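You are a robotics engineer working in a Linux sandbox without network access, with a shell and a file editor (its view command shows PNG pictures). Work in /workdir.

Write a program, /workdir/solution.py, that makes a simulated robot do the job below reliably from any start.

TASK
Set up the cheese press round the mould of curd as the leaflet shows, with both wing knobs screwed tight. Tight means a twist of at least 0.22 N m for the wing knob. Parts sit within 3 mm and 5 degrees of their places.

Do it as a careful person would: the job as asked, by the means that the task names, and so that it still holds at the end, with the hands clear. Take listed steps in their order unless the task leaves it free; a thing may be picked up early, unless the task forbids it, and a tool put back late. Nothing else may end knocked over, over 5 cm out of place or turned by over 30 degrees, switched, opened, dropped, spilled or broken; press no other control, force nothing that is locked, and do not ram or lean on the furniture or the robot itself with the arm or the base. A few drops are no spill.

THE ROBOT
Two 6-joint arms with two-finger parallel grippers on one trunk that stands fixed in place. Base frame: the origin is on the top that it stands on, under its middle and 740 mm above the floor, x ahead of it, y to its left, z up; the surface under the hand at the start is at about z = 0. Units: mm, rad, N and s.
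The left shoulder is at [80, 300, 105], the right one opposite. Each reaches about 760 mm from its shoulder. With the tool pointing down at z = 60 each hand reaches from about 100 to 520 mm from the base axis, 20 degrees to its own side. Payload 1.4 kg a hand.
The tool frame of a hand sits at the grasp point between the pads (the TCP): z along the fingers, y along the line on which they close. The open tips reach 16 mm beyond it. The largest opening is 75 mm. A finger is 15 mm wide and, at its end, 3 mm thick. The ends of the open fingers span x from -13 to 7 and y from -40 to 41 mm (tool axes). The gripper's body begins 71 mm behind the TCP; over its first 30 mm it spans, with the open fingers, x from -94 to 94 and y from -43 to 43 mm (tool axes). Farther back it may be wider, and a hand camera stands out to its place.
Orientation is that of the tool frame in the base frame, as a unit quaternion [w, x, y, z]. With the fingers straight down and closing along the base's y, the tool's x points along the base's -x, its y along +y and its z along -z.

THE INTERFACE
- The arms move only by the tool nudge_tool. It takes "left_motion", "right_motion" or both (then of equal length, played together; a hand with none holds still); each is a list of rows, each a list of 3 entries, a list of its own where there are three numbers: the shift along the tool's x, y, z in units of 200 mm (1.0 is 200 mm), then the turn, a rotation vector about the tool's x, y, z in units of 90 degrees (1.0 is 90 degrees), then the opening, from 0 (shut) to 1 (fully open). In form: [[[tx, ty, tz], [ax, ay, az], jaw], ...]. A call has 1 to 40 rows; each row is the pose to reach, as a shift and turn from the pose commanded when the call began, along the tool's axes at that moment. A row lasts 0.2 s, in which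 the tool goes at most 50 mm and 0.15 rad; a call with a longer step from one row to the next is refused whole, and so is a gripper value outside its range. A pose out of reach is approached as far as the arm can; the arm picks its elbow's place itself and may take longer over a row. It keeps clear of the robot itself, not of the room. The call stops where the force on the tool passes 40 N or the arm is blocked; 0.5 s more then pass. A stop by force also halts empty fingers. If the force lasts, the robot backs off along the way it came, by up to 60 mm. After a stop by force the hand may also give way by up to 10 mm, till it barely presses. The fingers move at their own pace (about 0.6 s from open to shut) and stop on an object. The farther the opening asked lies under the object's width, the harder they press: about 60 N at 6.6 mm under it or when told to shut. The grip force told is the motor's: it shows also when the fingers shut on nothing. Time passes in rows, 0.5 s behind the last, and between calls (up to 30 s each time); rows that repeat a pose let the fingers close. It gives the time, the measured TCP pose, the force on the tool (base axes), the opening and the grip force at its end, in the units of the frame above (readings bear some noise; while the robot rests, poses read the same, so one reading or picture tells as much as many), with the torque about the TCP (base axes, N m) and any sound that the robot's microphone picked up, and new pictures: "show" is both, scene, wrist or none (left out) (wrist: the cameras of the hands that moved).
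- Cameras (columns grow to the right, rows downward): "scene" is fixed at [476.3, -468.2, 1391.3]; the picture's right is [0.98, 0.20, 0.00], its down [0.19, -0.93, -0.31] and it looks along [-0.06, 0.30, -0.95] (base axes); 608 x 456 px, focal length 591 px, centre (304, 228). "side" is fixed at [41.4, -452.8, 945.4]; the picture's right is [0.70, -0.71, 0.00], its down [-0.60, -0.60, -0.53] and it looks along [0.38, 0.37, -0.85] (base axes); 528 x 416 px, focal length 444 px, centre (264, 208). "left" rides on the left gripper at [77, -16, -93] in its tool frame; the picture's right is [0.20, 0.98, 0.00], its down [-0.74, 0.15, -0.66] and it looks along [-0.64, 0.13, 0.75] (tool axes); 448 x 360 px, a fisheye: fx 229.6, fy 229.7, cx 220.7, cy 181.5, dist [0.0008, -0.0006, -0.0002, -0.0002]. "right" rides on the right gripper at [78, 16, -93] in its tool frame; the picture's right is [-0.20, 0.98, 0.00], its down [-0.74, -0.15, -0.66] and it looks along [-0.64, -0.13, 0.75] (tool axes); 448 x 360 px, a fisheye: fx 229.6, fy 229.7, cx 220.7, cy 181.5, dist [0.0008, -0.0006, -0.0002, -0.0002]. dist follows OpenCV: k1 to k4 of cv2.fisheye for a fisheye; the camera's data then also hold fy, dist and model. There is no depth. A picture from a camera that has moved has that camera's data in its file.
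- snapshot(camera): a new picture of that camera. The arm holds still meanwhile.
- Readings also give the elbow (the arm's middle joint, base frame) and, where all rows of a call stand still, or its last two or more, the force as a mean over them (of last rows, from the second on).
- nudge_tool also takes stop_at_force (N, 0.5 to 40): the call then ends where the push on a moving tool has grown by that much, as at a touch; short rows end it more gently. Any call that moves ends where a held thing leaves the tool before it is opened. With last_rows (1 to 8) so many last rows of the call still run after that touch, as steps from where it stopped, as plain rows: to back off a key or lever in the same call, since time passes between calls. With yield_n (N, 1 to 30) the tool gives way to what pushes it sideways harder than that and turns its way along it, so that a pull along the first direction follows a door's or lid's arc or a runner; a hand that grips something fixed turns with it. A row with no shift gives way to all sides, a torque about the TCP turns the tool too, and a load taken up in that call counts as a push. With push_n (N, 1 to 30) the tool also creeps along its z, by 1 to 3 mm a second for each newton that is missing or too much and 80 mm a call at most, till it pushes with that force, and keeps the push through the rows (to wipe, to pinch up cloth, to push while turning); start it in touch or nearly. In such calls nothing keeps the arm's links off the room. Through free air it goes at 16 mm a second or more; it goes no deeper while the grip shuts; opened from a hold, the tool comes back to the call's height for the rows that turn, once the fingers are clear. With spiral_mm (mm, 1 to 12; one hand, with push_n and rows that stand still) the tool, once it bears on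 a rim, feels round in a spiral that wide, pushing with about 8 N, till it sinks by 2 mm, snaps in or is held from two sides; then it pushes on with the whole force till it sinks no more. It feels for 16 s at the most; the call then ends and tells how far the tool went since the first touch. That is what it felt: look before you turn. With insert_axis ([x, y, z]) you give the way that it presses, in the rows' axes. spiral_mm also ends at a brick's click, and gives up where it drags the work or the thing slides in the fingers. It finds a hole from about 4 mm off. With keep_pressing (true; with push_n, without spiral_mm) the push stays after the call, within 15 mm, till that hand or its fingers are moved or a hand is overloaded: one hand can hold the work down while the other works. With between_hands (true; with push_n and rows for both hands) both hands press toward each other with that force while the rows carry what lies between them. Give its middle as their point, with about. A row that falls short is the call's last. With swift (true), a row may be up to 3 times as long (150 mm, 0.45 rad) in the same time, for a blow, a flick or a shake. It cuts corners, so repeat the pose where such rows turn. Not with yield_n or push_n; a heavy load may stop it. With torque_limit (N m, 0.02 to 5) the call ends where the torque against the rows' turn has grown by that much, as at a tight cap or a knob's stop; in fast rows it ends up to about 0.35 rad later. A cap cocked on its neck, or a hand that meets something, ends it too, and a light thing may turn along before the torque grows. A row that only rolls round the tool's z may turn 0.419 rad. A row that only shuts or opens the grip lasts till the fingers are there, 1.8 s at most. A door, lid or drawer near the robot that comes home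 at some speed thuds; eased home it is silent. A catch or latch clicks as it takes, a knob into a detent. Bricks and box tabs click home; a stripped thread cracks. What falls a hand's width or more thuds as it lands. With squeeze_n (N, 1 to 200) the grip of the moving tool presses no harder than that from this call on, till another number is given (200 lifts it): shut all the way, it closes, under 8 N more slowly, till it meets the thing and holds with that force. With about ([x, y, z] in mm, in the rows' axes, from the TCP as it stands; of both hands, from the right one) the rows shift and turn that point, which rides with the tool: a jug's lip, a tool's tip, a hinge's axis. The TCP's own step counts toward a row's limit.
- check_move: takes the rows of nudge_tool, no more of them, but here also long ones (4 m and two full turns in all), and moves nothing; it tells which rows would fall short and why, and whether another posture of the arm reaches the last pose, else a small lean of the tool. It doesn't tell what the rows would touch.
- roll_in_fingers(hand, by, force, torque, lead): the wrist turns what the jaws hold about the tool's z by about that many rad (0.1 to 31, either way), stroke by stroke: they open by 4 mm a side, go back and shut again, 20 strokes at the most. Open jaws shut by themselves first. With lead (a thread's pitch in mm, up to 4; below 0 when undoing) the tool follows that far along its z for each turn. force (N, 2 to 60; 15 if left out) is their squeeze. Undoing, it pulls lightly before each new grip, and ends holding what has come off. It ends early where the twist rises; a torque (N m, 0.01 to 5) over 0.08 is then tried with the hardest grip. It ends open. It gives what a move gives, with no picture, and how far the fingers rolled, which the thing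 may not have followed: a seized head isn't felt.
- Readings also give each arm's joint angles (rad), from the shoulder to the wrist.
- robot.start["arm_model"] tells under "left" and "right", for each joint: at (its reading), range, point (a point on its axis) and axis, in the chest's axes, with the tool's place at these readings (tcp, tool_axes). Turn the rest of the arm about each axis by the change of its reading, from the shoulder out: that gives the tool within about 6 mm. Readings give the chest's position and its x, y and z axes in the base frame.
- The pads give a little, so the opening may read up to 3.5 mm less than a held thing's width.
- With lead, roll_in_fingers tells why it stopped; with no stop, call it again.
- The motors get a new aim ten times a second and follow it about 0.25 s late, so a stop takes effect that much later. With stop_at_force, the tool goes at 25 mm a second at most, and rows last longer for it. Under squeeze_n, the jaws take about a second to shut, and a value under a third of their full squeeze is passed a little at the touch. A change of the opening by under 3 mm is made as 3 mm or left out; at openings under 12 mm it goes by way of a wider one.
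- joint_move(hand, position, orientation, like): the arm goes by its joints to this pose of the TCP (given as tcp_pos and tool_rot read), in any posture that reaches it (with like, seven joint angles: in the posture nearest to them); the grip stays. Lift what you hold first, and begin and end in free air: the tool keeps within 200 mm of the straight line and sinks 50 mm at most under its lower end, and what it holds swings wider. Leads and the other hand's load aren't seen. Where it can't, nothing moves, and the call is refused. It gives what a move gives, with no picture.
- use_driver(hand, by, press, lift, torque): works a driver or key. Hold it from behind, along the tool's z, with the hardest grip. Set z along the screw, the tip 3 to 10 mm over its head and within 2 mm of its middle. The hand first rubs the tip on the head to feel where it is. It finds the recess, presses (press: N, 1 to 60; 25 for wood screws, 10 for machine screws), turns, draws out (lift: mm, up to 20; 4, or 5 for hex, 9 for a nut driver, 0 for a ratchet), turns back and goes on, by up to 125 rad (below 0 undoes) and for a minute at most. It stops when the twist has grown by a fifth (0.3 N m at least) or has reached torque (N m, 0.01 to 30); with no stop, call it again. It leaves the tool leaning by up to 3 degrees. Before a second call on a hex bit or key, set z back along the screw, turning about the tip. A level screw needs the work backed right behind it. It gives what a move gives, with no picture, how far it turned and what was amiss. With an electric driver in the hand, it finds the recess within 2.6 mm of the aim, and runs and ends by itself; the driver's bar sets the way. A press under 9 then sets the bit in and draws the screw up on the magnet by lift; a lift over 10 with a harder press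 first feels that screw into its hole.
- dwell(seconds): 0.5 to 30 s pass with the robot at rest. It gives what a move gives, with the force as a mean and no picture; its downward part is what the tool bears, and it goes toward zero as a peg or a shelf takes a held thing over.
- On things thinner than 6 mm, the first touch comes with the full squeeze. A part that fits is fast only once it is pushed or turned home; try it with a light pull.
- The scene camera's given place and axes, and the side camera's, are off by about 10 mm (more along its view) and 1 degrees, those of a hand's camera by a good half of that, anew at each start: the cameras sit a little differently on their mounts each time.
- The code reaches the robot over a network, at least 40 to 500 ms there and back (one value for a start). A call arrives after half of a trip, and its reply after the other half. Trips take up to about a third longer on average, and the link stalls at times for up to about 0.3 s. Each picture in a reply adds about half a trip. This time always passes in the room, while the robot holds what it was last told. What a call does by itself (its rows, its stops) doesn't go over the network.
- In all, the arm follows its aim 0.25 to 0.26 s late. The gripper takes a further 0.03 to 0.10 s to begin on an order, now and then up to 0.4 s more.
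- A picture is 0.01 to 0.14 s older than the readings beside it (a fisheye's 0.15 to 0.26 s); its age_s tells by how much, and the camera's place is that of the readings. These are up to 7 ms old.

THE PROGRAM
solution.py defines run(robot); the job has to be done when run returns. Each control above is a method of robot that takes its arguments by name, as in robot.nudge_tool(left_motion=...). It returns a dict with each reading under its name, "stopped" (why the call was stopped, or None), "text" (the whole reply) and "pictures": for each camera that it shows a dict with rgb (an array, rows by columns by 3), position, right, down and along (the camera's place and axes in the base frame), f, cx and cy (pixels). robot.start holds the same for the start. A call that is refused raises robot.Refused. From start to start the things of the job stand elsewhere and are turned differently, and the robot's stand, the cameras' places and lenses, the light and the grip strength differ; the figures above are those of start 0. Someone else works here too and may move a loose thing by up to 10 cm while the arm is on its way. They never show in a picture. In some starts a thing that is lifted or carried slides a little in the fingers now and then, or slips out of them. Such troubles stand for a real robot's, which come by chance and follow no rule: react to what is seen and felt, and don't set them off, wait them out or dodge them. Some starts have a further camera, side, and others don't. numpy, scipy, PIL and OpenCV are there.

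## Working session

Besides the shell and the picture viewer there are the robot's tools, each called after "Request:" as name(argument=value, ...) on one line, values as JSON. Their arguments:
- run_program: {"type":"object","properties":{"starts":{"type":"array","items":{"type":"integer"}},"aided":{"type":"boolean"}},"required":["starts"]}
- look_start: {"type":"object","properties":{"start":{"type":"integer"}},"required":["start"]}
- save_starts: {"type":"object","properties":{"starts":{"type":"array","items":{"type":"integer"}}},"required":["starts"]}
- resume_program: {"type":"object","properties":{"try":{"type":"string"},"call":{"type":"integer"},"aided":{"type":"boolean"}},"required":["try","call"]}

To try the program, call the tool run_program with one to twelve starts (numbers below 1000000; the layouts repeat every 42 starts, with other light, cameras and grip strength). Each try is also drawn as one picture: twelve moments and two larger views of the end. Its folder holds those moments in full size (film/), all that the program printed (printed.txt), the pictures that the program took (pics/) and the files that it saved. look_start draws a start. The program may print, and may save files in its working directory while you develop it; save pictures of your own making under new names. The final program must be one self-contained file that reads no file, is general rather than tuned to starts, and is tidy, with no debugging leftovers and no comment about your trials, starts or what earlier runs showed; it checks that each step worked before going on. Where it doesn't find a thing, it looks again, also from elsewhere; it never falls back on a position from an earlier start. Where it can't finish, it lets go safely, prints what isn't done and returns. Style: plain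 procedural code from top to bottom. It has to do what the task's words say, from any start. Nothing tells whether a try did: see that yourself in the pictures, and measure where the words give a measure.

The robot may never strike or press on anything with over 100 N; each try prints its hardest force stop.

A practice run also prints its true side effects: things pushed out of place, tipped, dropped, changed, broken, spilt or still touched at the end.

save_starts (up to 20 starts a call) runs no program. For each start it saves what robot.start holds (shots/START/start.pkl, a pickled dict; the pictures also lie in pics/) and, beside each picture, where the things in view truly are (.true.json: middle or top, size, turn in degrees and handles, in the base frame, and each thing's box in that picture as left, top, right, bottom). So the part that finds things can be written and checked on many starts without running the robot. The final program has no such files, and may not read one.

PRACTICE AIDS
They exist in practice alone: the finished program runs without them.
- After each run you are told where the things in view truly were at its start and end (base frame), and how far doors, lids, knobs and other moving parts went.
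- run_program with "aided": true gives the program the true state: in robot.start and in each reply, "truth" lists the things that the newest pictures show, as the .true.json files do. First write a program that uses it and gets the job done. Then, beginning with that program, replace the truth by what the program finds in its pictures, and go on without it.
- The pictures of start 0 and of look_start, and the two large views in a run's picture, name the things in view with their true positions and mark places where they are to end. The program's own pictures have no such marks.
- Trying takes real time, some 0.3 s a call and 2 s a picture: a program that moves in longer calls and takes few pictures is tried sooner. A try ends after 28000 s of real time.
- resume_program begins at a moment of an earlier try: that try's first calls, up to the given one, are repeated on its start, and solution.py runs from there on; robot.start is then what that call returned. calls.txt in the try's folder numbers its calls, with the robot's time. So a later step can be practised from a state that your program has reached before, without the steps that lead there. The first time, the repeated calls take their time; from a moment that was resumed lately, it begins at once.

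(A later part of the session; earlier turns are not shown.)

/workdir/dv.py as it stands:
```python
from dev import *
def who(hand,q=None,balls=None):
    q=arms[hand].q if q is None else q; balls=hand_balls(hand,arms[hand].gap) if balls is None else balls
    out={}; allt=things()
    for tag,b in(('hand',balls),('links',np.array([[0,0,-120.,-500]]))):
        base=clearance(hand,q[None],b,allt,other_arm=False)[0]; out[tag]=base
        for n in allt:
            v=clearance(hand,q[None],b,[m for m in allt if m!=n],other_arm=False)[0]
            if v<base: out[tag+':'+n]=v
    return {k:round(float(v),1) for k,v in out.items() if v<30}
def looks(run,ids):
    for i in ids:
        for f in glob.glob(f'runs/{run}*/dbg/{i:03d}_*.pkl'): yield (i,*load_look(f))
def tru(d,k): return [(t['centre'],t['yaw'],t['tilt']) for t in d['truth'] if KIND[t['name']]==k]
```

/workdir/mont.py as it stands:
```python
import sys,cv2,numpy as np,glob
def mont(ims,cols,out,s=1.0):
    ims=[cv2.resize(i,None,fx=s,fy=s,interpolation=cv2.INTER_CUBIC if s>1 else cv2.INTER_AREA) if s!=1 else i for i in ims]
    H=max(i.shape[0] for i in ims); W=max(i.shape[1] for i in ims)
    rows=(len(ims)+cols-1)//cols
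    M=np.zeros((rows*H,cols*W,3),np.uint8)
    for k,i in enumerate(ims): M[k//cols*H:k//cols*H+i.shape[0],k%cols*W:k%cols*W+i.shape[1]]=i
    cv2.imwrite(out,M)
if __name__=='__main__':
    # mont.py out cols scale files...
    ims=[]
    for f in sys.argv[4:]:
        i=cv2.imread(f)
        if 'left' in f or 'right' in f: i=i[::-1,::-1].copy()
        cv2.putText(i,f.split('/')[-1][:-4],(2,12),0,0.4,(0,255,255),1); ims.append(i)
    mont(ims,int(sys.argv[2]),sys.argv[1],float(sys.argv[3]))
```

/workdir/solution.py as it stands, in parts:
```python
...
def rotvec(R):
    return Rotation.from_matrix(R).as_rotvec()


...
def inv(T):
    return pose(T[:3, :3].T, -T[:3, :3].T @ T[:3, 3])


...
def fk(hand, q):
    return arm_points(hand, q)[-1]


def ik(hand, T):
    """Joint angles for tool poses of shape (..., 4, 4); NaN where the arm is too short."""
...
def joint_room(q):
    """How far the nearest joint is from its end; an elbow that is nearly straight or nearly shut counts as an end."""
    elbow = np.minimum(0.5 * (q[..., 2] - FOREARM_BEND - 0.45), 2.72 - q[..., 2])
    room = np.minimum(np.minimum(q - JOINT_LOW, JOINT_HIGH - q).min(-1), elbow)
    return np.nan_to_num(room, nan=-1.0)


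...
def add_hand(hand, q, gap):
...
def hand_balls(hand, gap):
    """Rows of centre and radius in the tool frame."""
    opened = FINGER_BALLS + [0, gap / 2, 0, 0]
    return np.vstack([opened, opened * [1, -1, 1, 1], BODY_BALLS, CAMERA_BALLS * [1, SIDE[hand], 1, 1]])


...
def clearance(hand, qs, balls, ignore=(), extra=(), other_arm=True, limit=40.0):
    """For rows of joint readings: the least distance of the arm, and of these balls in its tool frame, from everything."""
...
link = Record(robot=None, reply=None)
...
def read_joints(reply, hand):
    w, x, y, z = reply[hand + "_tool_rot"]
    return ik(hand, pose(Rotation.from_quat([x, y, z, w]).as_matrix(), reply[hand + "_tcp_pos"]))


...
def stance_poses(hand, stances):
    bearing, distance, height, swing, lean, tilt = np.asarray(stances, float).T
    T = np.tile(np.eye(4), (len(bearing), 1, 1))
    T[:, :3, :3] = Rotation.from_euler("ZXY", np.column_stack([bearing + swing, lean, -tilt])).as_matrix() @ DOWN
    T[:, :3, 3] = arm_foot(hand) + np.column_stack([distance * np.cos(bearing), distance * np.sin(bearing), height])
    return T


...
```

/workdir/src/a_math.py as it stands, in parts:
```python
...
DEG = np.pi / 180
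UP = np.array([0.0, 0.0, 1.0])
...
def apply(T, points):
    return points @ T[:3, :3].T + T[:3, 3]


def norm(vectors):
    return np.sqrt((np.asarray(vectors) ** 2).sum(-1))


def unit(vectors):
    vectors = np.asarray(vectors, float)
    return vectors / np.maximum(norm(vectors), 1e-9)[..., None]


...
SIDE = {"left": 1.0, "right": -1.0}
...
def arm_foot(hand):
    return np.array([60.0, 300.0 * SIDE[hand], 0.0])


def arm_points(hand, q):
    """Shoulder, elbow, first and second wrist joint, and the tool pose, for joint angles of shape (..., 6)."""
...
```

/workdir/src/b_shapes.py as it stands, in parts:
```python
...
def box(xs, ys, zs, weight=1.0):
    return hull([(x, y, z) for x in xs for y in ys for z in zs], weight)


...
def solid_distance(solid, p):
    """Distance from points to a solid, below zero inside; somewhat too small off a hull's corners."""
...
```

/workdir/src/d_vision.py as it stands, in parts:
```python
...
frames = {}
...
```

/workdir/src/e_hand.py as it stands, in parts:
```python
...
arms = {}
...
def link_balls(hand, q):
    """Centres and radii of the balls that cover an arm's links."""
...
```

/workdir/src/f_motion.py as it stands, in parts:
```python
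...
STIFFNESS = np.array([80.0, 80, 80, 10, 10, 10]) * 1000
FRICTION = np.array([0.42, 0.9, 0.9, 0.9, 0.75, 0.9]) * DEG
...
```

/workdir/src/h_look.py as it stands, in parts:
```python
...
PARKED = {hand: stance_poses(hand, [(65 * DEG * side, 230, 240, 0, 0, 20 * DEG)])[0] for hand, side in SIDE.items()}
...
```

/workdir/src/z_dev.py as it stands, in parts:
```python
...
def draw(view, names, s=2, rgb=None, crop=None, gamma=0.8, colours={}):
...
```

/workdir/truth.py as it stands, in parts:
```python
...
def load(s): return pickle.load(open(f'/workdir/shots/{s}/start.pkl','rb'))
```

```bash
cd /workdir; cat > fr.py <<'EOF'
from dev import *
def moves(run):
    out=[]
    with open(run+'/moves.pkl','rb') as f:
        while True:
            try: out.append(pickle.load(f))
            except EOFError: return out
def levers(hand,q):
    s,e,k,w,T=arm_points(hand,q); out=unit((s-arm_foot(hand))*[1,1,0]); g=apply(T,np.array([-35,0,-95.])); side=np.cross(UP,out)
    z=T[:3,2]; along=unit(w-k); n5=np.cross(side,along)
    M=[(1.5,(s+e)/2),(1.0,(e+k)/2),(.5,k),(.4,w),(.9,g)]
    tq=lambda p,ax,ms: sum(m*np.cross(c-p,[0,0,-9.81e-3])@ax for m,c in ms)
    return np.array([0,tq(s,side,M),tq(e,side,M[1:]),tq(k,side,M[3:]),SIDE[hand]*tq(w,np.cross(along,side),M[4:]),SIDE[hand]*tq(w,z,M[4:])])
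if __name__=='__main__':
  for run in sorted(glob.glob('runs/030_*')):
    for hand in SIDE:
        ms=[m for m in moves(run) if m['hand']==hand and not m['stopped']]
        if len(ms)<20: continue
        print(run,hand,len(ms))
        for j in range(6):
            X,Y=[],[]
            for m in ms:
                c=np.r_[m['c0'][j],m['rows'][:,j]]; d=np.diff(c); mv=m['q'][j]-m['q0'][j]
                s=np.sign(mv)
                if abs(mv)<0.6*DEG or (d*s<-0.05*DEG).any() or (m['held'] and m['held']!='x' and False): continue
                g=levers(hand,m['q'])[j]; ld=m['load'][j] if np.ndim(m['load']) else 0
                X.append([1,s,g,s*abs(g)]); Y.append((c[-1]-m['q'][j]-ld)/DEG)
            X,Y=np.array(X),np.array(Y); w=np.ones(len(Y))
            for _ in range(8):
                b=np.linalg.solve((X.T*w)@X+1e-2*np.eye(4),(X.T*w)@Y); r=Y-X@b; w=1/(1+(r/.3)**2)
            r0=Y-X[:,1]*FRICTION[j]/DEG
            print('  j',j,len(Y),b,'g range',np.percentile(X[:,2],[5,95]),'mad',round(np.median(abs(r)),2),'old',round(np.median(abs(r0)),2))
EOF
OMP_NUM_THREADS=1 python3 fr.py
```

```text
runs/030_start1 left 136
  j 0 24 [0.09 0.4  0.   0.  ] g range [0. 0.] mad 0.18 old 0.23
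  j 1 28 [ 6.1   8.77 -0.43 -0.68] g range [-0.17 13.82] mad 2.21 old 0.72
  j 2 41 [-0.16  0.59 -0.02  0.1 ] g range [4.89 6.71] mad 0.21 old 0.42
  j 3 45 [-0.    0.85 -0.09  0.48] g range [-0.38  1.04] mad 0.19 old 0.41
  j 4 9 [ 0.08  0.87  0.53 -0.41] g range [-0.1   0.19] mad 0.05 old 0.16
  j 5 14 [ 1.78  2.49 -0.   -0.01] g range [-0.  0.] mad 0.33 old 0.53
runs/030_start10 left 154
  j 0 28 [0.1 0.4 0.  0. ] g range [0. 0.] mad 0.08 old 0.1
  j 1 46 [-0.06  0.47 -0.02  0.1 ] g range [ 3.06 11.42] mad 0.14 old 0.32
  j 2 64 [-0.57 -0.16  0.07  0.2 ] g range [5.75 6.79] mad 0.16 old 0.21
  j 3 75 [-0.16  0.89  0.17  0.31] g range [0.3  1.15] mad 0.2 old 0.31
  j 4 20 [ 0.01  0.51 -0.14  1.63] g range [-0.22  0.17] mad 0.13 old 0.19
  j 5 27 [-0.02  0.81  0.02 -0.03] g range [-0. -0.] mad 0.15 old 0.14
runs/030_start10 right 97
  j 0 13 [0.01 0.33 0.   0.  ] g range [0. 0.] mad 0.07 old 0.09
  j 1 16 [ 0.33  0.66 -0.05  0.09] g range [ 7.75 13.46] mad 0.09 old 0.62
  j 2 19 [-0.49  0.68  0.05  0.08] g range [5.95 6.87] mad 0.09 old 0.37
  j 3 30 [ 1.46 -0.03 -0.83  0.85] g range [1.2  1.55] mad 0.53 old 0.58
  j 4 12 [0.02 0.66 0.23 0.22] g range [-0.03  0.03] mad 0.18 old 0.22
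  j 5 16 [0.1  0.56 0.6  0.61] g range [0.06 0.08] mad 0.35 old 0.43
runs/030_start28 left 142
  j 0 24 [0.03 0.52 0.   0.  ] g range [0. 0.] mad 0.09 old 0.09
  j 1 38 [-0.08  0.3  -0.03  0.12] g range [ 5.44 11.25] mad 0.17 old 0.27
  j 2 55 [-1.25 -0.07  0.21  0.18] g range [5.36 6.63] mad 0.24 old 0.3
  j 3 59 [-0.07  1.02 -0.18  0.19] g range [0.12 1.19] mad 0.16 old 0.38
  j 4 14 [-0.03  0.83 -0.47  0.76] g range [-0.42  0.19] mad 0.12 old 0.27
  j 5 25 [ 0.15  0.82 -0.06 -0.05] g range [-0.01 -0.  ] mad 0.09 old 0.22
runs/030_start28 right 31
  j 0 12 [-0.    0.33  0.    0.  ] g range [0. 0.] mad 0.09 old 0.1
  j 1 14 [ 0.59  0.32 -0.09  0.12] g range [ 3.75 11.61] mad 0.17 old 0.42
  j 2 11 [-0.6  -0.78  0.07  0.33] g range [5.51 5.96] mad 0.1 old 0.34
  j 3 17 [ 0.1   0.92 -0.29  0.49] g range [-0.01  0.4 ] mad 0.07 old 0.18
  j 4 4 [ 0.12  0.75 -0.48 -0.02] g range [-0.29  0.02] mad 0.03 old 0.15
  j 5 14 [ 0.08  0.68  0.32 -0.47] g range [-0.04  0.  ] mad 0.15 old 0.31
runs/030_start38 left 36
  j 0 24 [-0.1   0.31  0.    0.  ] g range [0. 0.] mad 0.12 old 0.2
  j 1 14 [-0.09 -0.37 -0.07  0.39] g range [2.01 3.03] mad 0.08 old 0.43
  j 2 24 [-0.56  1.55  0.06 -0.08] g range [5.51 5.96] mad 0.07 old 0.16
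  j 3 22 [ 0.11  1.59 -0.51 -1.1 ] g range [0.32 0.47] mad 0.13 old 0.27
  j 4 16 [ 0.01  0.96 -0.56 -0.12] g range [-0.22 -0.02] mad 0.1 old 0.22
  j 5 24 [-0.07  0.92 -0.08 -0.07] g range [-0.  0.] mad 0.17 old 0.18
```

```bash
cd /workdir; cat > fr2.py <<'EOF'
from fr import *
from scipy.optimize import least_squares
def grads(hand,q):
    _,e,k,w,T=arm_points(hand,q+1e-4*np.vstack([np.eye(6),np.zeros(6)]))
    H=np.array([e[:,2],k[:,2],w[:,2],T[:,2,0],T[:,2,2]]); return (H[:,:6]-H[:,6:]).T/1e-4
rows=[]; keys=[]
for run in sorted(glob.glob('runs/*/moves.pkl')):
    run=os.path.dirname(run)
    for m in moves(run):
        if m['stopped']: continue
        G=grads(m['hand'],m['q']); key=(run[5:],m['hand'])
        if key not in keys: keys.append(key)
        for j in range(6):
            c=np.r_[m['c0'][j],m['rows'][:,j]]; d=np.diff(c); mv=m['q'][j]-m['q0'][j]; s=np.sign(mv)
            if abs(mv)<0.6*DEG or (d*s<-0.05*DEG).any(): continue
            ld=m['load'][j] if np.ndim(m['load']) else 0
            rows.append([keys.index(key),j,s,(c[-1]-m['q'][j]-ld)/DEG,ld*STIFFNESS[j],abs(mv)/DEG,np.abs(d[-3:]).max()/DEG,*G[j]])
A=np.array(rows); K,J,S,Y,LD,MV,V,G=A[:,0].astype(int),A[:,1].astype(int),*A[:,2:7].T,A[:,7:]
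def pred(p):
    tq=G@p[6:11]; return S*(p[J]+np.abs(tq+p[12]*LD)/STIFFNESS[J]/DEG)+p[11]*tq/STIFFNESS[J]/DEG
r=least_squares(lambda p:pred(p)-Y,np.r_[[.4,.45,.45,.85,.8,.8],1.5,1.5,1,20,80,0,.1],loss='cauchy',f_scale=.25); p=r.x; print(np.round(p,3).tolist())
res=Y-pred(p)
for j in range(6): print(j,(J==j).sum(),'mad',np.median(abs(res[J==j])).round(2),'p90',np.percentile(abs(res[J==j]),90).round(2),'old',np.median(abs(Y-S*FRICTION[J]/DEG)[J==j]).round(2),'by speed',[np.median((res*S)[(J==j)&(V>a)&(V<=b)]).round(2) for a,b in((0,.5),(.5,1),(1,2),(2,99))])
for k,key in enumerate(keys):
    print(key,'slack',np.array([np.median((res*S)[(K==k)&(J==j)]) for j in range(6)]),'bias',np.array([np.median(res[(K==k)&(J==j)]) for j in range(6)]))
EOF
OMP_NUM_THREADS=1 python3 fr2.py 2>&1 | grep -v -i warn | grep -v "ret = \|_mean"
```

```text
[0.406, 0.341, 0.414, 0.94, 0.669, 0.783, 2.107, 4.151, -0.144, 0.24, 103.357, 0.237, 0.007]
0 139 mad 0.12 p90 0.42 old 0.13 by speed [np.float64(0.01), np.float64(0.06), np.float64(0.02), np.float64(-0.02)]
1 167 mad 0.16 p90 0.7 old 0.4 by speed [np.float64(-0.14), np.float64(0.05), np.float64(0.02), np.float64(0.06)]
2 232 mad 0.2 p90 0.63 old 0.28 by speed [np.float64(-0.0), np.float64(0.07), np.float64(0.04), np.float64(-0.06)]
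3 257 mad 0.22 p90 0.72 old 0.35 by speed [np.float64(-0.29), np.float64(-0.01), np.float64(-0.03), np.float64(0.07)]
4 88 mad 0.15 p90 0.38 old 0.19 by speed [np.float64(-0.08), np.float64(0.11), np.float64(0.14), np.float64(nan)]
5 124 mad 0.2 p90 0.9 old 0.22 by speed [np.float64(-0.09), np.float64(0.07), np.float64(0.1), np.float64(0.15)]
('029_start4', 'right') slack [-0.36   nan   nan   nan   nan   nan] bias [0.36  nan  nan  nan  nan  nan]
('029_start4', 'left') slack [ 0.01  0.05  0.08 -0.31 -0.02  0.05] bias [-0.01  0.04  0.34 -0.4   0.02  0.05]
('030_start1', 'right') slack [ 0.44 -0.13   nan   nan -0.29 -0.07] bias [-0.44  0.13   nan   nan -0.29  0.07]
('030_start1', 'left') slack [0.1  0.22 0.03 0.03 0.1  0.08] bias [ 0.08  0.09 -0.14 -0.    0.15  0.41]
('030_start10', 'right') slack [-0.07  0.06  0.05 -0.02 -0.05 -0.13] bias [-0.05  0.06 -0.03  0.44  0.04  0.22]
('030_start10', 'left') slack [ 0.01  0.02 -0.09 -0.12 -0.13  0.03] bias [ 0.09 -0.05  0.04  0.1   0.01 -0.02]
('030_start28', 'right') slack [-0.04 -0.19 -0.03 -0.04 -0.05 -0.15] bias [-0.02  0.08 -0.02  0.05  0.02  0.12]
('030_start28', 'left') slack [ 0.06 -0.08  0.08  0.03  0.12 -0.08] bias [-0.04 -0.06  0.2  -0.14 -0.01  0.14]
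('030_start38', 'right') slack [ 0.09 -0.3    nan   nan -0.13  0.19] bias [-0.09  0.3    nan   nan -0.13 -0.19]
('030_start38', 'left') slack [-0.05 -0.12 -0.05  0.08  0.1   0.21] bias [-0.04 -0.15 -0.07 -0.12 -0.02 -0.14]
```

```bash
cd /workdir; f(){ cut -d' ' -f1,3- | tr -s ' ' | cut -c1-190; }; tail -22 runs/030_start1/log.txt | f; echo; head -16 runs/030_start38/log.txt | tail -13 | f; echo; tail -9 runs/030_start28/log.txt | f
```

```text
[131 refound wooden_bar [145.0, 129.0, 10.0] 0
[131 plan wooden_bar left cost 7.72 tilt 28 [ 4.8 0. 23.88] [[ 0. 0. 1. ]
 154.55 141.2 ]]
[133 look 32 left 9 {'wooden_bar': 0.51}
[135 look 33 left 9 {'wooden_bar': 0.51}
[142 closed wooden_bar 0.0 [ -23.08 6.01 -200.93]
[143 SETBACK the left arm can't reach that far
[146 refound wooden_bar [145.0, 129.0, 10.0] 0
[146 plan wooden_bar left cost 7.54 tilt 28 [ 4.8 0. 23.88] [[ 0. 0. 1. ]
 154.62 141.01]]
[148 look 34 left 9 {'wooden_bar': 0.58}
[150 look 35 left 9 {'wooden_bar': 0.58}
[158 closed wooden_bar 0.0 [ -32.02 29.04 -211.64]
[159 SETBACK the left arm can't reach that far
[162 refound wooden_bar [145.0, 129.0, 10.0] 0
[162 plan wooden_bar left cost 7.5 tilt 28 [ 4.8 0. 23.88] [[ 0. 0. 1. ]
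 154.71 140.92]]
[164 look 36 left 9 {'wooden_bar': 0.62}
[166 look 37 left 9 {'wooden_bar': 0.6}
[174 closed wooden_bar 0.0 [ -45.27 43.73 -221.57]
[175 SETBACK the left arm can't reach that far
[178 refound wooden_bar [145.0, 129.0, 10.0] 0

[2 ===== dish checkpoint 2
[2 plan dish left cost 2.41 tilt 28 [21.61 54.26 24.67] None
[5 look 3 left 9 {'dish': 0.69}
[7 look 4 left 9 {'dish': 0.65}
[11 closed dish 11.7 [-0.98 -0.25 -1.52]
[13 SETBACK the fingers didn't close on the dish
[15 refound dish [234.0, 295.0, 11.0] 0
[15 plan dish left cost 2.34 tilt 28 [21.61 54.26 24.67] None
[17 look 5 left 9 {'dish': 0.69}
[19 look 6 left 9 {'dish': 0.67}
[23 closed dish 12.0 [0.12 0.08 0.38]
[25 SETBACK the fingers didn't close on the dish
[27 refound dish [237.0, 292.0, 11.0] 0

[216 truth spring [577.0, 200.0, 179.0] [160.0, 198.0] 77.0 0
[216 truth spring [454.0, 394.0, 29.0] [10.0, 48.0] 23.0 0
[216 mine [577.6 201.79 159.98] base [483.05 198.19 -1.56] 2.0
[216 ===== spring 2 checkpoint 216
[216 plan spring 2 left cost 1.06 tilt 35 [-7.63 0. 29.3 ] None
[218 look 51 left 9 {'spring 2': 0.92}
[220 look 52 left 9 {'spring 2': 0.85}
[225 closed spring 2 20.2 [-1.72 0.32 0.34]
[226 SETBACK stopped in row 6 (left hand): the held thing left the tool; the commanded pose is now the measured one
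```

```bash
cd /workdir; f(){ cut -d' ' -f1,3- | tr -s ' ' | cut -c1-190; }; grep -n -A9 "===== wooden" runs/030_start1/log.txt | f; python3 - <<'EOF'
from dv import *
ims=[]
for run,ids in (('030_start38',[4,6]),('030_start28',[52]),('030_start1',[31,33])):
  for i,v,d in looks(run,ids):
    names=[n for n,fr in frames.items() if fr.kind and fr.kind!='palm']
    im=draw(v,names,1.2,v.picture['rgb']); cv2.putText(im,f'{run} {i}',(3,14),0,.5,(0,255,255)); ims.append(im)
    print(run,i,arms['left'].q)
mont(ims,3,'v/a.png')
from fr import moves
for m in moves('runs/030_start1'):
    if 140>m['call']>131: print(m['call'],len(m['rows']),m['rows'][-1],m['q'])
EOF
```

```text
86:[115 ===== wooden_bar checkpoint 115
87-[115 plan wooden_bar left cost 7.71 tilt 28 [ 4.8 0. 23.88] [[ 0. 0. 1. ]
88- 154.55 141.51]]
89-[117 look 30 left 9 {'wooden_bar': 0.52}
90-[119 look 31 left 8 {'wooden_bar': 0.52}
91-[126 closed wooden_bar 0.0 [ -2.35 1.34 -69.28]
92-[128 SETBACK the fingers didn't close on the wooden_bar
93-[131 refound wooden_bar [145.0, 129.0, 10.0] 0
94-[131 plan wooden_bar left cost 7.72 tilt 28 [ 4.8 0. 23.88] [[ 0. 0. 1. ]
95- 154.55 141.2 ]]
030_start38 4 [ 0.54 -0.39  2.45  0.85  2.02  1.03]
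030_start38 6 [ 0.54 -0.37  2.43  0.84  2.02  1.03]
030_start28 52 [-0.24  0.09  2.05  0.4   1.54 -0.14]
030_start1 31 [ 0.24  0.07  1.51  1.08  1.44 -0.35]
030_start1 31 [ 0.95 -0.65  2.43  0.96  1.32 -0.54]
030_start1 33 [-1.14 -0.23  1.55  1.46  1.62 -0.01]
030_start1 33 [ 0.66 -0.65  1.92  1.52  1.24 -0.8 ]
132 25 [ 0.9  -0.71  2.3   1.11  1.31 -0.57] [ 0.66 -0.65  1.92  1.52  1.24 -0.8 ]
134 12 [ 1.01 -0.59  2.57  0.73  1.34 -0.46] [ 0.66 -0.65  1.92  1.52  1.24 -0.8 ]
136 28 [ 1.03 -0.54  2.61  0.65  1.35 -0.44] [ 0.67 -0.65  1.92  1.51  1.25 -0.79]
137 6 [ 1.03 -0.54  2.61  0.65  1.35 -0.44] [ 0.66 -0.65  1.91  1.52  1.24 -0.8 ]
138 6 [ 1.03 -0.54  2.61  0.65  1.35 -0.44] [ 0.68 -0.65  1.91  1.52  1.24 -0.8 ]
139 39 [ 1.05 -0.5   2.64  0.58  1.36 -0.42] [ 0.68 -0.64  1.9   1.52  1.24 -0.8 ]
```

View /workdir/v/a.png

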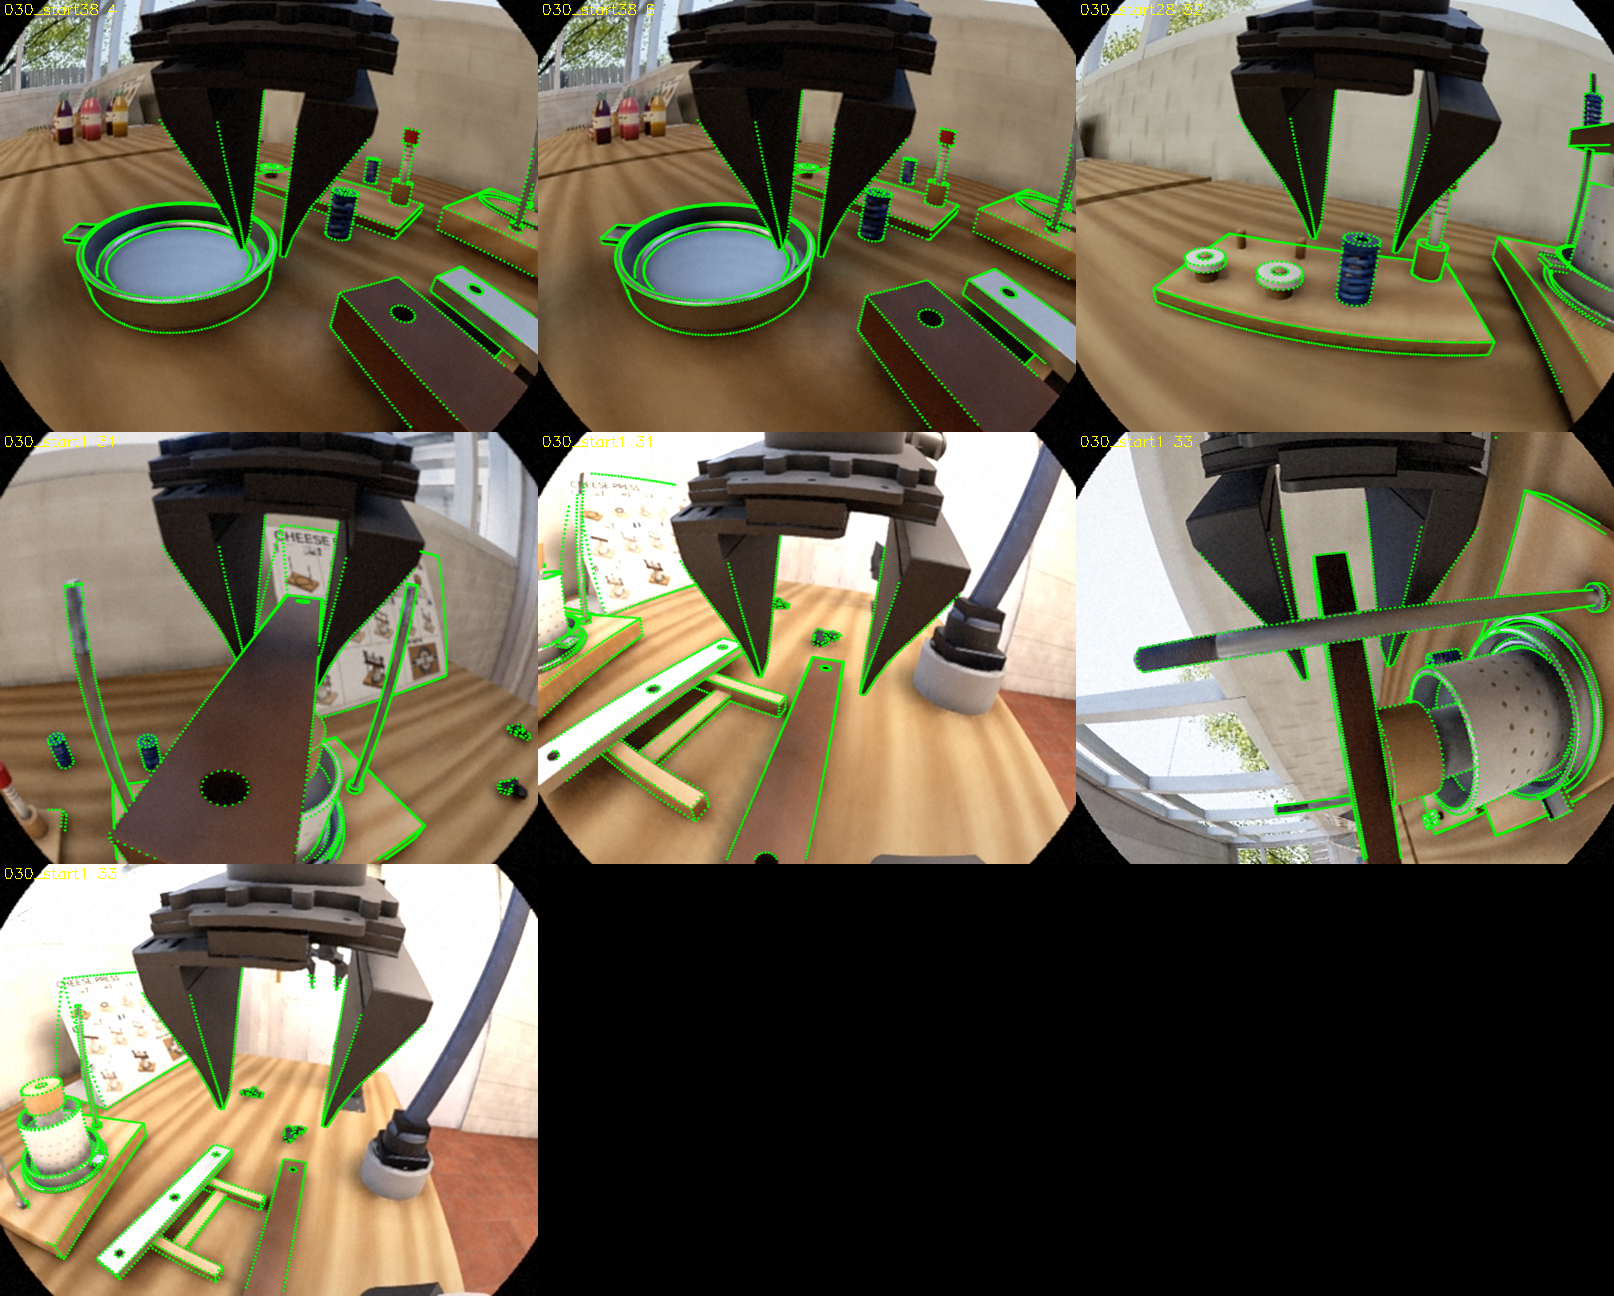

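```bash
cd /workdir; cat > src/e9.py <<'EOF'

def run(robot):
    link.robot = robot; link.reply = robot.start
    for hand in SIDE: add_hand(hand, read_joints(robot.start, hand), 75)
    def ask(hand, qs, jaw=1.0):
        back = inv(fk(hand, arms[hand].q)); steps = [back @ fk(hand, q) for q in qs]
        return robot.check_move(**{hand + "_motion": [[(s[:3, 3] / 200).tolist(), (rotvec(s[:3, :3]) / (np.pi / 2)).tolist(), jaw] for s in steps]})
    q0 = arms["left"].q
    for q in ([0.9, -0.71, 2.3, 1.11, 1.31, -0.57], [0.66, -0.65, 1.92, 1.52, 1.24, -0.8], [1.01, -0.59, 2.57, 0.73, 1.34, -0.46], [0.95, -0.65, 2.43, 0.96, 1.32, -0.54], [0, -0.71, 2.3, 1.11, 1.31, -0.57], [0, -0.9, 2.6, 1.3, 1.57, 0], [1.5, 0.0, 1.8, 1.3, 1.57, 0]):
        r = ask("left", [q0 + (np.array(q) - q0) * t for t in np.linspace(0.1, 1, 10)])
        print(q, fk("left", np.array(q))[:3, 3].round(), [k for k in r if k not in robot.start], r["text"][:700], "\n")
EOF
cat src/[a-h]_*.py > solution.py; cat src/e9.py >> solution.py; sed -i '/#D$/d' solution.py
```

```text
(no output)
```

Request:
run_program(starts=[1], aided=true)

```text
start 1: the program ran to its end; ended at 1 s after 7 calls; force stops 0; side effects: none; picture: runs/031_start1/film.png
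truly, at the start (base frame, mm): cheese press base middle [440.0, 155.0, 112.0], turned -79.0 degrees; whey dish middle [182.0, 472.0, 11.0], turned -174.0 degrees; curd mould middle [297.0, -74.0, 36.0], turned 173.0 degrees; follower disc middle [432.0, -120.0, 23.0], turned -71.0 degrees; pusher block middle [401.0, -226.0, 13.0], turned 113.0 degrees; wooden pressing bar middle [145.0, 129.0, 10.0], turned 91.0 degrees; gauge pin middle [478.0, 335.0, 53.0], turned -90.0 degrees; press spring middle [479.0, 596.0, 19.0], turned 38.0 degrees; press spring middle [349.0, 419.0, 19.0], turned 107.0 degrees; metal cross bar middle [266.0, 135.0, 19.0], turned -98.0 degrees; nylon washer middle [422.0, 485.0, 23.0], turned -90.0 degrees; nylon washer middle [422.0, 435.0, 23.0], turned -90.0 degrees; wing knob middle [163.0, -69.0, 10.0], turned -114.0 degrees; wing knob middle [271.0, -200.0, 10.0], turned 179.0 degrees; leaflet middle [626.0, -243.0, 133.0], turned -91.0 degrees; peg board middle [450.0, 410.0, 18.0], turned -90.0 degrees
truly, at the end (base frame, mm): cheese press base middle [440.0, 155.0, 112.0], turned -79.0 degrees; whey dish middle [182.0, 472.0, 11.0], turned -174.0 degrees; curd mould middle [297.0, -74.0, 36.0], turned 173.0 degrees; follower disc middle [432.0, -120.0, 23.0], turned -71.0 degrees; pusher block middle [401.0, -226.0, 13.0], turned 113.0 degrees; wooden pressing bar middle [145.0, 129.0, 10.0], turned 91.0 degrees; gauge pin middle [478.0, 335.0, 53.0], turned -90.0 degrees; press spring middle [479.0, 596.0, 19.0], turned 38.0 degrees; press spring middle [349.0, 419.0, 19.0], turned 107.0 degrees; metal cross bar middle [266.0, 135.0, 19.0], turned -98.0 degrees; nylon washer middle [422.0, 485.0, 23.0], turned -90.0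 degrees; nylon washer middle [422.0, 435.0, 23.0], turned -90.0 degrees; wing knob middle [163.0, -69.0, 10.0], turned -114.0 degrees; wing knob middle [271.0, -200.0, 10.0], turned 179.0 degrees; leaflet middle [626.0, -243.0, 133.0], turned -91.0 degrees; peg board middle [450.0, 410.0, 18.0], turned -90.0 degrees
[0.9, -0.71, 2.3, 1.11, 1.31, -0.57] [146. 160. 127.] ['every row is in reach'] every row is in reach 

[0.66, -0.65, 1.92, 1.52, 1.24, -0.8] [149. 201. 208.] ['every row is in reach'] every row is in reach 

[1.01, -0.59, 2.57, 0.73, 1.34, -0.46] [143. 132.  47.] ['left hand would fall short'] left hand would fall short: row 10 (row 10: the arm would meet the robot's body; short by 33.0 mm and 0.14 rad; no clear posture reaches the last pose from here; it does with the tool turned by [-0.017, 0.227, -0.122] rad about the base axes) 

[0.95, -0.65, 2.43, 0.96, 1.32, -0.54] [144. 149.  87.] ['every row is in reach'] every row is in reach 

[0, -0.71, 2.3, 1.11, 1.31, -0.57] [223. 280. 127.] ['every row is in reach'] every row is in reach 

[0, -0.9, 2.6, 1.3, 1.57, 0] [114. 300.  53.] ['left hand would fall short'] left hand would fall short: row 7, 8, 9, 10 (row 7: the arm would meet the robot's body; short by 8.0 mm and 0.0 rad; no clear posture reaches the last pose from here) 

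[1.5, 0.0, 1.8, 1.3, 1.57, 0] [ 77.  62. 130.] ['every row is in reach'] every row is in reach
```

```bash
cd /workdir; cat > src/e9.py <<'EOF'

import pickle
def run(robot):
    link.robot = robot; link.reply = robot.start
    for hand in SIDE: add_hand(hand, read_joints(robot.start, hand), 75)
    rnd = np.random.default_rng(0); out = []
    for hand in SIDE:
        n = 60000; s = SIDE[hand]
        st = np.column_stack([s * rnd.uniform(-2.0, 1.4, n), rnd.uniform(110, 380, n), rnd.uniform(15, 250, n) * rnd.uniform(.4, 1, n), rnd.uniform(-1.9, 1.9, n), rnd.normal(size=n) * 0.25, rnd.uniform(-0.5, 1.0, n)])
        T = stance_poses(hand, st); qs = ik(hand, T); good = joint_room(qs) > 0.03; qs, T = qs[good][:8000], T[good][:8000]
        c = clearance(hand, qs, hand_balls(hand, 75), other_arm=False, limit=60)
        B = hand_balls(hand, 75); low = ((B[:, :3] @ np.swapaxes(T[:, :3, :3], 1, 2) + T[:, None, :3, 3])[..., 2] - B[:, 3]).min(1)
        pick = np.flatnonzero((c > -15) & (c < 45) & (low > 3) & (c < low - 1))[:600]
        back = inv(fk(hand, arms[hand].q))
        for k in pick:
            steps = [back @ fk(hand, arms[hand].q + (qs[k] - arms[hand].q) * t) for t in (0.4, 0.7, 1)]
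            r = robot.check_move(**{hand + "_motion": [[(a[:3, 3] / 200).tolist(), (rotvec(a[:3, :3]) / (np.pi / 2)).tolist(), 1.0] for a in steps]})
            out.append((hand, qs[k], c[k], r["text"]))
    pickle.dump(out, open("self.pkl", "wb"))
EOF
cat src/[a-h]_*.py > solution.py; cat src/e9.py >> solution.py; sed -i '/#D$/d' solution.py
```

```text
(no output)
```

Request:
run_program(starts=[1], aided=true)

```text
start 1: the program ran to its end; ended at 197 s after 1200 calls; force stops 0; side effects: none; picture: runs/032_start1/film.png
truly, at the start (base frame, mm): cheese press base middle [440.0, 155.0, 112.0], turned -79.0 degrees; whey dish middle [182.0, 472.0, 11.0], turned -174.0 degrees; curd mould middle [297.0, -74.0, 36.0], turned 173.0 degrees; follower disc middle [432.0, -120.0, 23.0], turned -71.0 degrees; pusher block middle [401.0, -226.0, 13.0], turned 113.0 degrees; wooden pressing bar middle [145.0, 129.0, 10.0], turned 91.0 degrees; gauge pin middle [478.0, 335.0, 53.0], turned -90.0 degrees; press spring middle [479.0, 596.0, 19.0], turned 38.0 degrees; press spring middle [349.0, 419.0, 19.0], turned 107.0 degrees; metal cross bar middle [266.0, 135.0, 19.0], turned -98.0 degrees; nylon washer middle [422.0, 485.0, 23.0], turned -90.0 degrees; nylon washer middle [422.0, 435.0, 23.0], turned -90.0 degrees; wing knob middle [163.0, -69.0, 10.0], turned -114.0 degrees; wing knob middle [271.0, -200.0, 10.0], turned 179.0 degrees; leaflet middle [626.0, -243.0, 133.0], turned -91.0 degrees; peg board middle [450.0, 410.0, 18.0], turned -90.0 degrees
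truly, at the end (base frame, mm): cheese press base middle [440.0, 155.0, 112.0], turned -79.0 degrees; whey dish middle [182.0, 472.0, 11.0], turned -174.0 degrees; curd mould middle [297.0, -74.0, 36.0], turned 173.0 degrees; follower disc middle [432.0, -120.0, 23.0], turned -71.0 degrees; pusher block middle [401.0, -226.0, 13.0], turned 113.0 degrees; wooden pressing bar middle [145.0, 129.0, 10.0], turned 91.0 degrees; gauge pin middle [478.0, 335.0, 53.0], turned -90.0 degrees; press spring middle [479.0, 596.0, 19.0], turned 38.0 degrees; press spring middle [349.0, 419.0, 19.0], turned 107.0 degrees; metal cross bar middle [266.0, 135.0, 19.0], turned -98.0 degrees; nylon washer middle [422.0, 485.0, 23.0], turned -90.0 degrees; nylon washer middle [422.0, 435.0, 23.0], turned -90.0 degrees; wing knob middle [163.0, -69.0, 10.0], turned -114.0 degrees; wing knob middle [271.0, -200.0, 10.0], turned 179.0 degrees; leaflet middle [626.0, -243.0, 133.0], turned -91.0 degrees; peg board middle [450.0, 410.0, 18.0], turned -90.0 degrees
```

```bash
cd /workdir; cat > t12.py <<'EOF'
from dev import *
import re,collections
out=pickle.load(open(glob.glob('runs/032*/self.pkl')[0],'rb'))
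for h in SIDE: add_hand(h,ik(h,PARKED[h]),75)
print(len(out),collections.Counter(re.sub(r'[-\d.,\[\] ]+',' ',o[3])[:150] for o in out).most_common(6))
bad=np.array(['every row' not in o[3] for o in out]); C=np.array([o[2] for o in out])
print([(a,round(bad[(C>a)&(C<=a+10)].mean(),2),((C>a)&(C<=a+10)).sum()) for a in range(-15,45,10)])
feat=[]
for h,q,c,t in out:
    T=fk(h,q); B=hand_balls(h,75); P=apply(T,B[:,:3]); L,Lr=link_balls(h,q); f=arm_foot(h)
    cam=apply(T,np.array([84,-18*SIDE[h],-104.])); s,e,k,w,_=arm_points(h,q)
    def seg(p,a,b): u=b-a; return norm(p-a-np.clip((p-a)@u/(u@u),0,1)[...,None]*u)
    feat.append([seg(cam,f,f+105*UP),seg(cam,s,e),(seg(P[:-9],f,f+105*UP)-B[:-9,3]).min(),(seg(P,np.zeros(3),700*UP)-B[:,3]).min(),(seg(L,np.zeros(3),700*UP)-Lr).min(),seg(cam,e,k),cam[2]])
F=np.array(feat)
for k,n in enumerate(['cam-col','cam-upper','hand-col','hand-mast','link-mast','cam-fore']):
    o=np.argsort(F[:,k]); print(n,'first good',F[o[~bad[o]][:8],k].round())
rest=bad&(F[:,0]>np.sort(F[~bad,0])[1])&(F[:,3]>np.sort(F[~bad,3])[1]); print(rest.sum(),bad.sum())
for k in np.flatnonzero(rest&(C>2))[:22]: print(out[k][0],out[k][1],round(C[k]),F[k].round(),out[k][3][27:120])
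EOF
OMP_NUM_THREADS=1 python3 t12.py
```

```text
1200 [('every row is in reach', 834), ("left hand would fall short: row (row : the arm would meet the robot's body; short by mm and rad; no clear posture reaches the last pose from here; it ", 138), ("right hand would fall short: row (row : the arm would meet the robot's body; short by mm and rad; no clear posture reaches the last pose from here; it", 110), ("left hand would fall short: row (row : the arm would meet the robot's body; short by mm and rad; no clear posture reaches the last pose from here)", 31), ("right hand would fall short: row (row : the arm would meet the robot's body; short by mm and rad; no clear posture reaches the last pose from here)", 27), ('right hand would fall short: row (row : joint at its end ( is at the shoulder); short by mm and rad; another posture of the arm reaches the last pose)', 18)]
[(-15, np.float64(0.64), np.int64(138)), (-5, np.float64(0.53), np.int64(168)), (5, np.float64(0.44), np.int64(225)), (15, np.float64(0.28), np.int64(234)), (25, np.float64(0.08), np.int64(238)), (35, np.float64(0.03), np.int64(197))]
cam-col first good [71. 72. 74. 75. 76. 77. 77. 77.]
cam-upper first good [55. 55. 57. 57. 57. 58. 58. 58.]
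hand-col first good [63. 64. 65. 65. 66. 66. 67. 67.]
hand-mast first good [-4. -1.  2.  4.  4.  4.  4.  4.]
link-mast first good [-34. -24. -21. -20. -19. -18. -14. -14.]
cam-fore first good [112. 112. 115. 116. 117. 119. 120. 120.]
274 366
left [ 1.38 -0.39  2.31  1.09  1.12 -1.93] 12 [241. 223. 142.  50.  83. 206. 141.]  row 3 (row 3: joint 6 at its end (1 is at the shoulder); short by 60.0 mm and 1.833 rad; ano
left [ 0.66 -0.57  2.6   1.16  1.11 -1.98] 9 [171. 155.  65. 168. 226. 206.  86.]  row 3 (row 3: the arm would meet the robot's body; short by 34.0 mm and 0.262 rad; no clear 
left [-1.16 -0.87  2.5   1.17  1.67  1.23] 22 [165. 155.  64. 366.  84. 193. 172.]  row 3 (row 3: the arm would meet the robot's body; short by 6.0 mm and 0.14 rad; no clear po
left [-1.88 -0.54  2.61  1.14  0.85 -1.84] 9 [141. 130.  74. 380. 162. 213.  60.]  row 3 (row 3: the arm would meet the robot's body; short by 13.0 mm and 0.105 rad; no clear 
left [ 1.82 -0.9   2.55  1.23  1.89 -0.6 ] 5 [ 99.  78.  45. 137. 123. 146. 168.]  row 3 (row 3: the arm would meet the robot's body; short by 48.0 mm and 0.454 rad; no clear 
left [-0.56 -1.12  2.53  1.19  1.27 -1.35] 15 [124. 115.  56. 302. 173. 199. 149.]  row 3 (row 3: the arm would meet the robot's body; short by 17.0 mm and 0.122 rad; no clear 
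left [-0.31 -0.91  2.61  1.01  1.54  0.41] 17 [ 75.  72.  78. 237. 220. 176. 128.]  row 3 (row 3: the arm would meet the robot's body; short by 58.0 mm and 0.244 rad; another p
left [ 0.23 -1.    2.55  1.21  1.59  1.46] 6 [180. 170.  56. 176. 259. 189. 187.]  row 3 (row 3: the arm would meet the robot's body; short by 29.0 mm and 0.192 rad; no clear 
left [ 0.96 -0.97  2.52  1.29  0.67 -1.4 ] 22 [ 74.  56.  78. 127. 197. 212. 107.]  row 3 (row 3: the arm would meet the robot's body; short by 34.0 mm and 0.209 rad; no clear 
left [-0.5  -0.99  2.54  0.71  1.25  0.02] 21 [ 79.  65. 153. 300. 185. 182. 136.]  row 3 (row 3: the arm would meet the robot's body; short by 16.0 mm and 0.087 rad; no clear 
left [ 0.23 -1.    2.46  1.22  1.41 -0.66] 9 [ 73.  62.  71. 239. 259. 166. 154.]  row 3 (row 3: the arm would meet the robot's body; short by 6.0 mm and 0.035 rad; no clear p
left [-0.45 -0.35  2.53  1.14  1.32  1.02] 23 [173. 160.  67. 280. 219. 172. 169.]  row 3 (row 3: the arm would meet the robot's body; short by 5.0 mm and 0.035 rad; no clear p
left [ 1.26 -0.69  2.59  1.19  2.3   1.82] 21 [171. 152.  75. 123. 138. 212.  90.]  row 3 (row 3: the arm would meet the robot's body; short by 12.0 mm and 0.087 rad; no clear 
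left [ 1.37 -0.92  2.64  1.07  2.06  1.55] 20 [163. 146.  71. 125. 140. 208. 114.]  row 3 (row 3: the arm would meet the robot's body; short by 40.0 mm and 0.157 rad; no clear 
left [ 0.86 -0.49  2.48  1.23  1.2  -1.31] 20 [121. 108.  62. 161. 197. 200. 123.]  row 3 (row 3: the arm would meet the robot's body; short by 35.0 mm and 0.244 rad; no clear 
left [1.26 0.06 2.3  1.13 1.29 0.52] 11 [161. 131. 113.  81. 102. 160. 166.]  row 3 (row 3: the arm would meet the robot's body; short by 29.0 mm and 0.07 rad; no clear p
left [ 1.59 -0.32  2.48  1.13  1.03 -2.  ] 10 [195. 179.  97.  84.  53. 208.  74.]  row 3 (row 3: the arm would meet the robot's body; short by 127.0 mm and 4.067 rad; no clear
left [ 1.61 -0.37  2.38  1.22  1.49 -0.7 ] 25 [104.  82.  86.  86.  49. 165. 171.]  row 3 (row 3: the arm would meet the robot's body; short by 30.0 mm and 0.192 rad; no clear 
left [-0.36 -0.87  2.69  1.06  1.57  1.18] 11 [149. 140.  53. 250. 211. 188. 134.]  row 3 (row 3: the arm would meet the robot's body; short by 37.0 mm and 0.279 rad; no clear 
left [ 2.03 -0.22  2.47  0.99  1.79 -1.16] 3 [172. 157. 107.  74.  53. 175. 153.]  row 3 (row 3: the arm would meet the robot's body; short by 54.0 mm and 2.129 rad; another p
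left [-0.67 -0.48  2.45  1.3   1.12 -1.66] 19 [148. 133.  67. 320. 188. 207. 115.]  row 3 (row 3: the arm would meet the robot's body; short by 5.0 mm and 0.035 rad; no clear p
left [ 1.55 -0.38  2.48  1.26  1.92 -0.74] 15 [133. 102.  57. 134.  71. 146. 195.]  row 3 (row 3: the arm would meet the robot's body; short by 16.0 mm and 0.175 rad; no clear 
```

```bash
cd /workdir; cat > t12.py <<'EOF'
from dev import *
out=[o for o in pickle.load(open(glob.glob('runs/032*/self.pkl')[0],'rb')) if 'every' in o[3] or ('body' in o[3] and 'another posture' not in o[3] and 'row 3' in o[3])]
for h in SIDE: add_hand(h,ik(h,PARKED[h]),75)
bad=np.array(['every row' not in o[3] for o in out]); feat=[]
plate=box((22,98),(198,402),(0,14))[0][0]
def seg(p,a,b): u=b-a; return norm(p-a-np.clip((p-a)@u/(u@u),0,1)[...,None]*u)
for h,q,c,t in out:
    T=fk(h,q); B=hand_balls(h,75); P=apply(T,B[:,:3]); f=arm_foot(h); s,e,k,w,_=arm_points(h,q); L,Lr=link_balls(h,q); row=[]
    for sl in (slice(0,-47),slice(-47,-9),slice(-9,None)):
        p,r=P[sl],B[sl,3]
        row+=[(seg(p,f,f+105*UP)-r).min(),(seg(p,s,e)-r).min(),(solid_distance(plate,p*[1,SIDE[h],1])-r).min(),(seg(p,np.zeros(3),80*UP)-r).min()]
    feat.append(row)
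F=np.array(feat); names=[a+'-'+b for a in('fing','body','cam') for b in('col','upper','plate','mast')]
th=np.array([np.sort(F[~bad,k])[0] for k in range(12)]); print(dict(zip(names,th.round())))
def loss(th): rej=(F<th).any(1); return 6*(bad&~rej).sum()+(~bad&rej).sum(),(bad&~rej).sum(),(~bad&rej).sum()
for it in range(6):
    for k in range(12):
        th[k]=min((loss(np.where(np.arange(12)==k,v,th))[0],v) for v in np.arange(0,130,2))[1]
print(dict(zip(names,th)),loss(th),bad.sum(),(~bad).sum())
for k in np.flatnonzero(bad&~(F<th).any(1))[:10]: print(out[k][0],out[k][1],F[k].round(),out[k][3][70:110])
EOF
OMP_NUM_THREADS=1 python3 t12.py | sed 's/np.float64//g'
```

```text
{'fing-col': (63.0), 'fing-upper': (43.0), 'fing-plate': (4.0), 'fing-mast': (29.0), 'body-col': (66.0), 'body-upper': (48.0), 'body-plate': (39.0), 'body-mast': (29.0), 'cam-col': (49.0), 'cam-upper': (33.0), 'cam-plate': (16.0), 'cam-mast': (23.0)}
{'fing-col': (70.0), 'fing-upper': (0.0), 'fing-plate': (38.0), 'fing-mast': (54.0), 'body-col': (70.0), 'body-upper': (0.0), 'body-plate': (0.0), 'body-mast': (44.0), 'cam-col': (62.0), 'cam-upper': (30.0), 'cam-plate': (2.0), 'cam-mast': (20.0)} (np.int64(282), np.int64(24), np.int64(138)) 298 834
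left [ 1.96  0.01  1.92  1.49  1.51 -0.9 ] [144. 124.  94.  71. 184. 143. 136.  95. 186. 127. 193. 162.] 's body; short by 36.0 mm and 0.192 rad;
left [ 2.16  0.25  1.9   0.68  1.94 -0.33] [321. 299. 169.  66. 315. 272. 166.  73. 222. 191. 100.  70.] 's body; short by 188.0 mm and 0.489 rad
left [ 2.21  0.29  1.78  0.84  2.02 -0.01] [338. 303. 171.  66. 328. 270. 164.  92. 226. 188.  95. 109.] 's body; short by 185.0 mm and 0.436 rad
left [ 2.26 -0.09  1.65  1.14  2.32  0.91] [295. 246. 195. 133. 300. 244. 244. 200. 272. 237. 190. 213.] 's body; short by 117.0 mm and 0.279 rad
left [ 1.26 -0.69  2.59  1.19  2.3   1.82] [ 75.  59.  45. 222.  80.  61.  84. 212. 120. 102.  54. 124.] 's body; short by 12.0 mm and 0.087 rad;
left [ 0.24 -0.16  2.4   1.12  2.04 -0.22] [108.  91.  69. 328. 115.  95.  78. 331.  69.  36. 132. 335.] 's body; short by 5.0 mm and 0.035 rad; 
left [ 1.84 -0.13  1.99  1.25  2.34  1.69] [202. 180. 115.  81. 216. 191. 155. 101. 263. 230. 131.  80.] 's body; short by 8.0 mm and 0.017 rad; 
left [ 2.13 -0.2   1.97  1.    2.2   0.8 ] [239. 216. 144.  73. 242. 216. 175. 137. 208. 188. 135. 172.] 's body; short by 72.0 mm and 0.192 rad;
left [1.38 0.04 2.2  0.69 2.33 1.28] [237. 219. 110. 156. 241. 221. 122. 128. 268. 247. 160.  43.] 's body; short by 4.0 mm and 0.017 rad; 
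left [2.   0.42 1.44 1.16 1.92 0.19] [356. 282. 223.  60. 353. 254. 218.  99. 263. 184. 137. 108.] 's body; short by 129.0 mm and 0.262 rad
```

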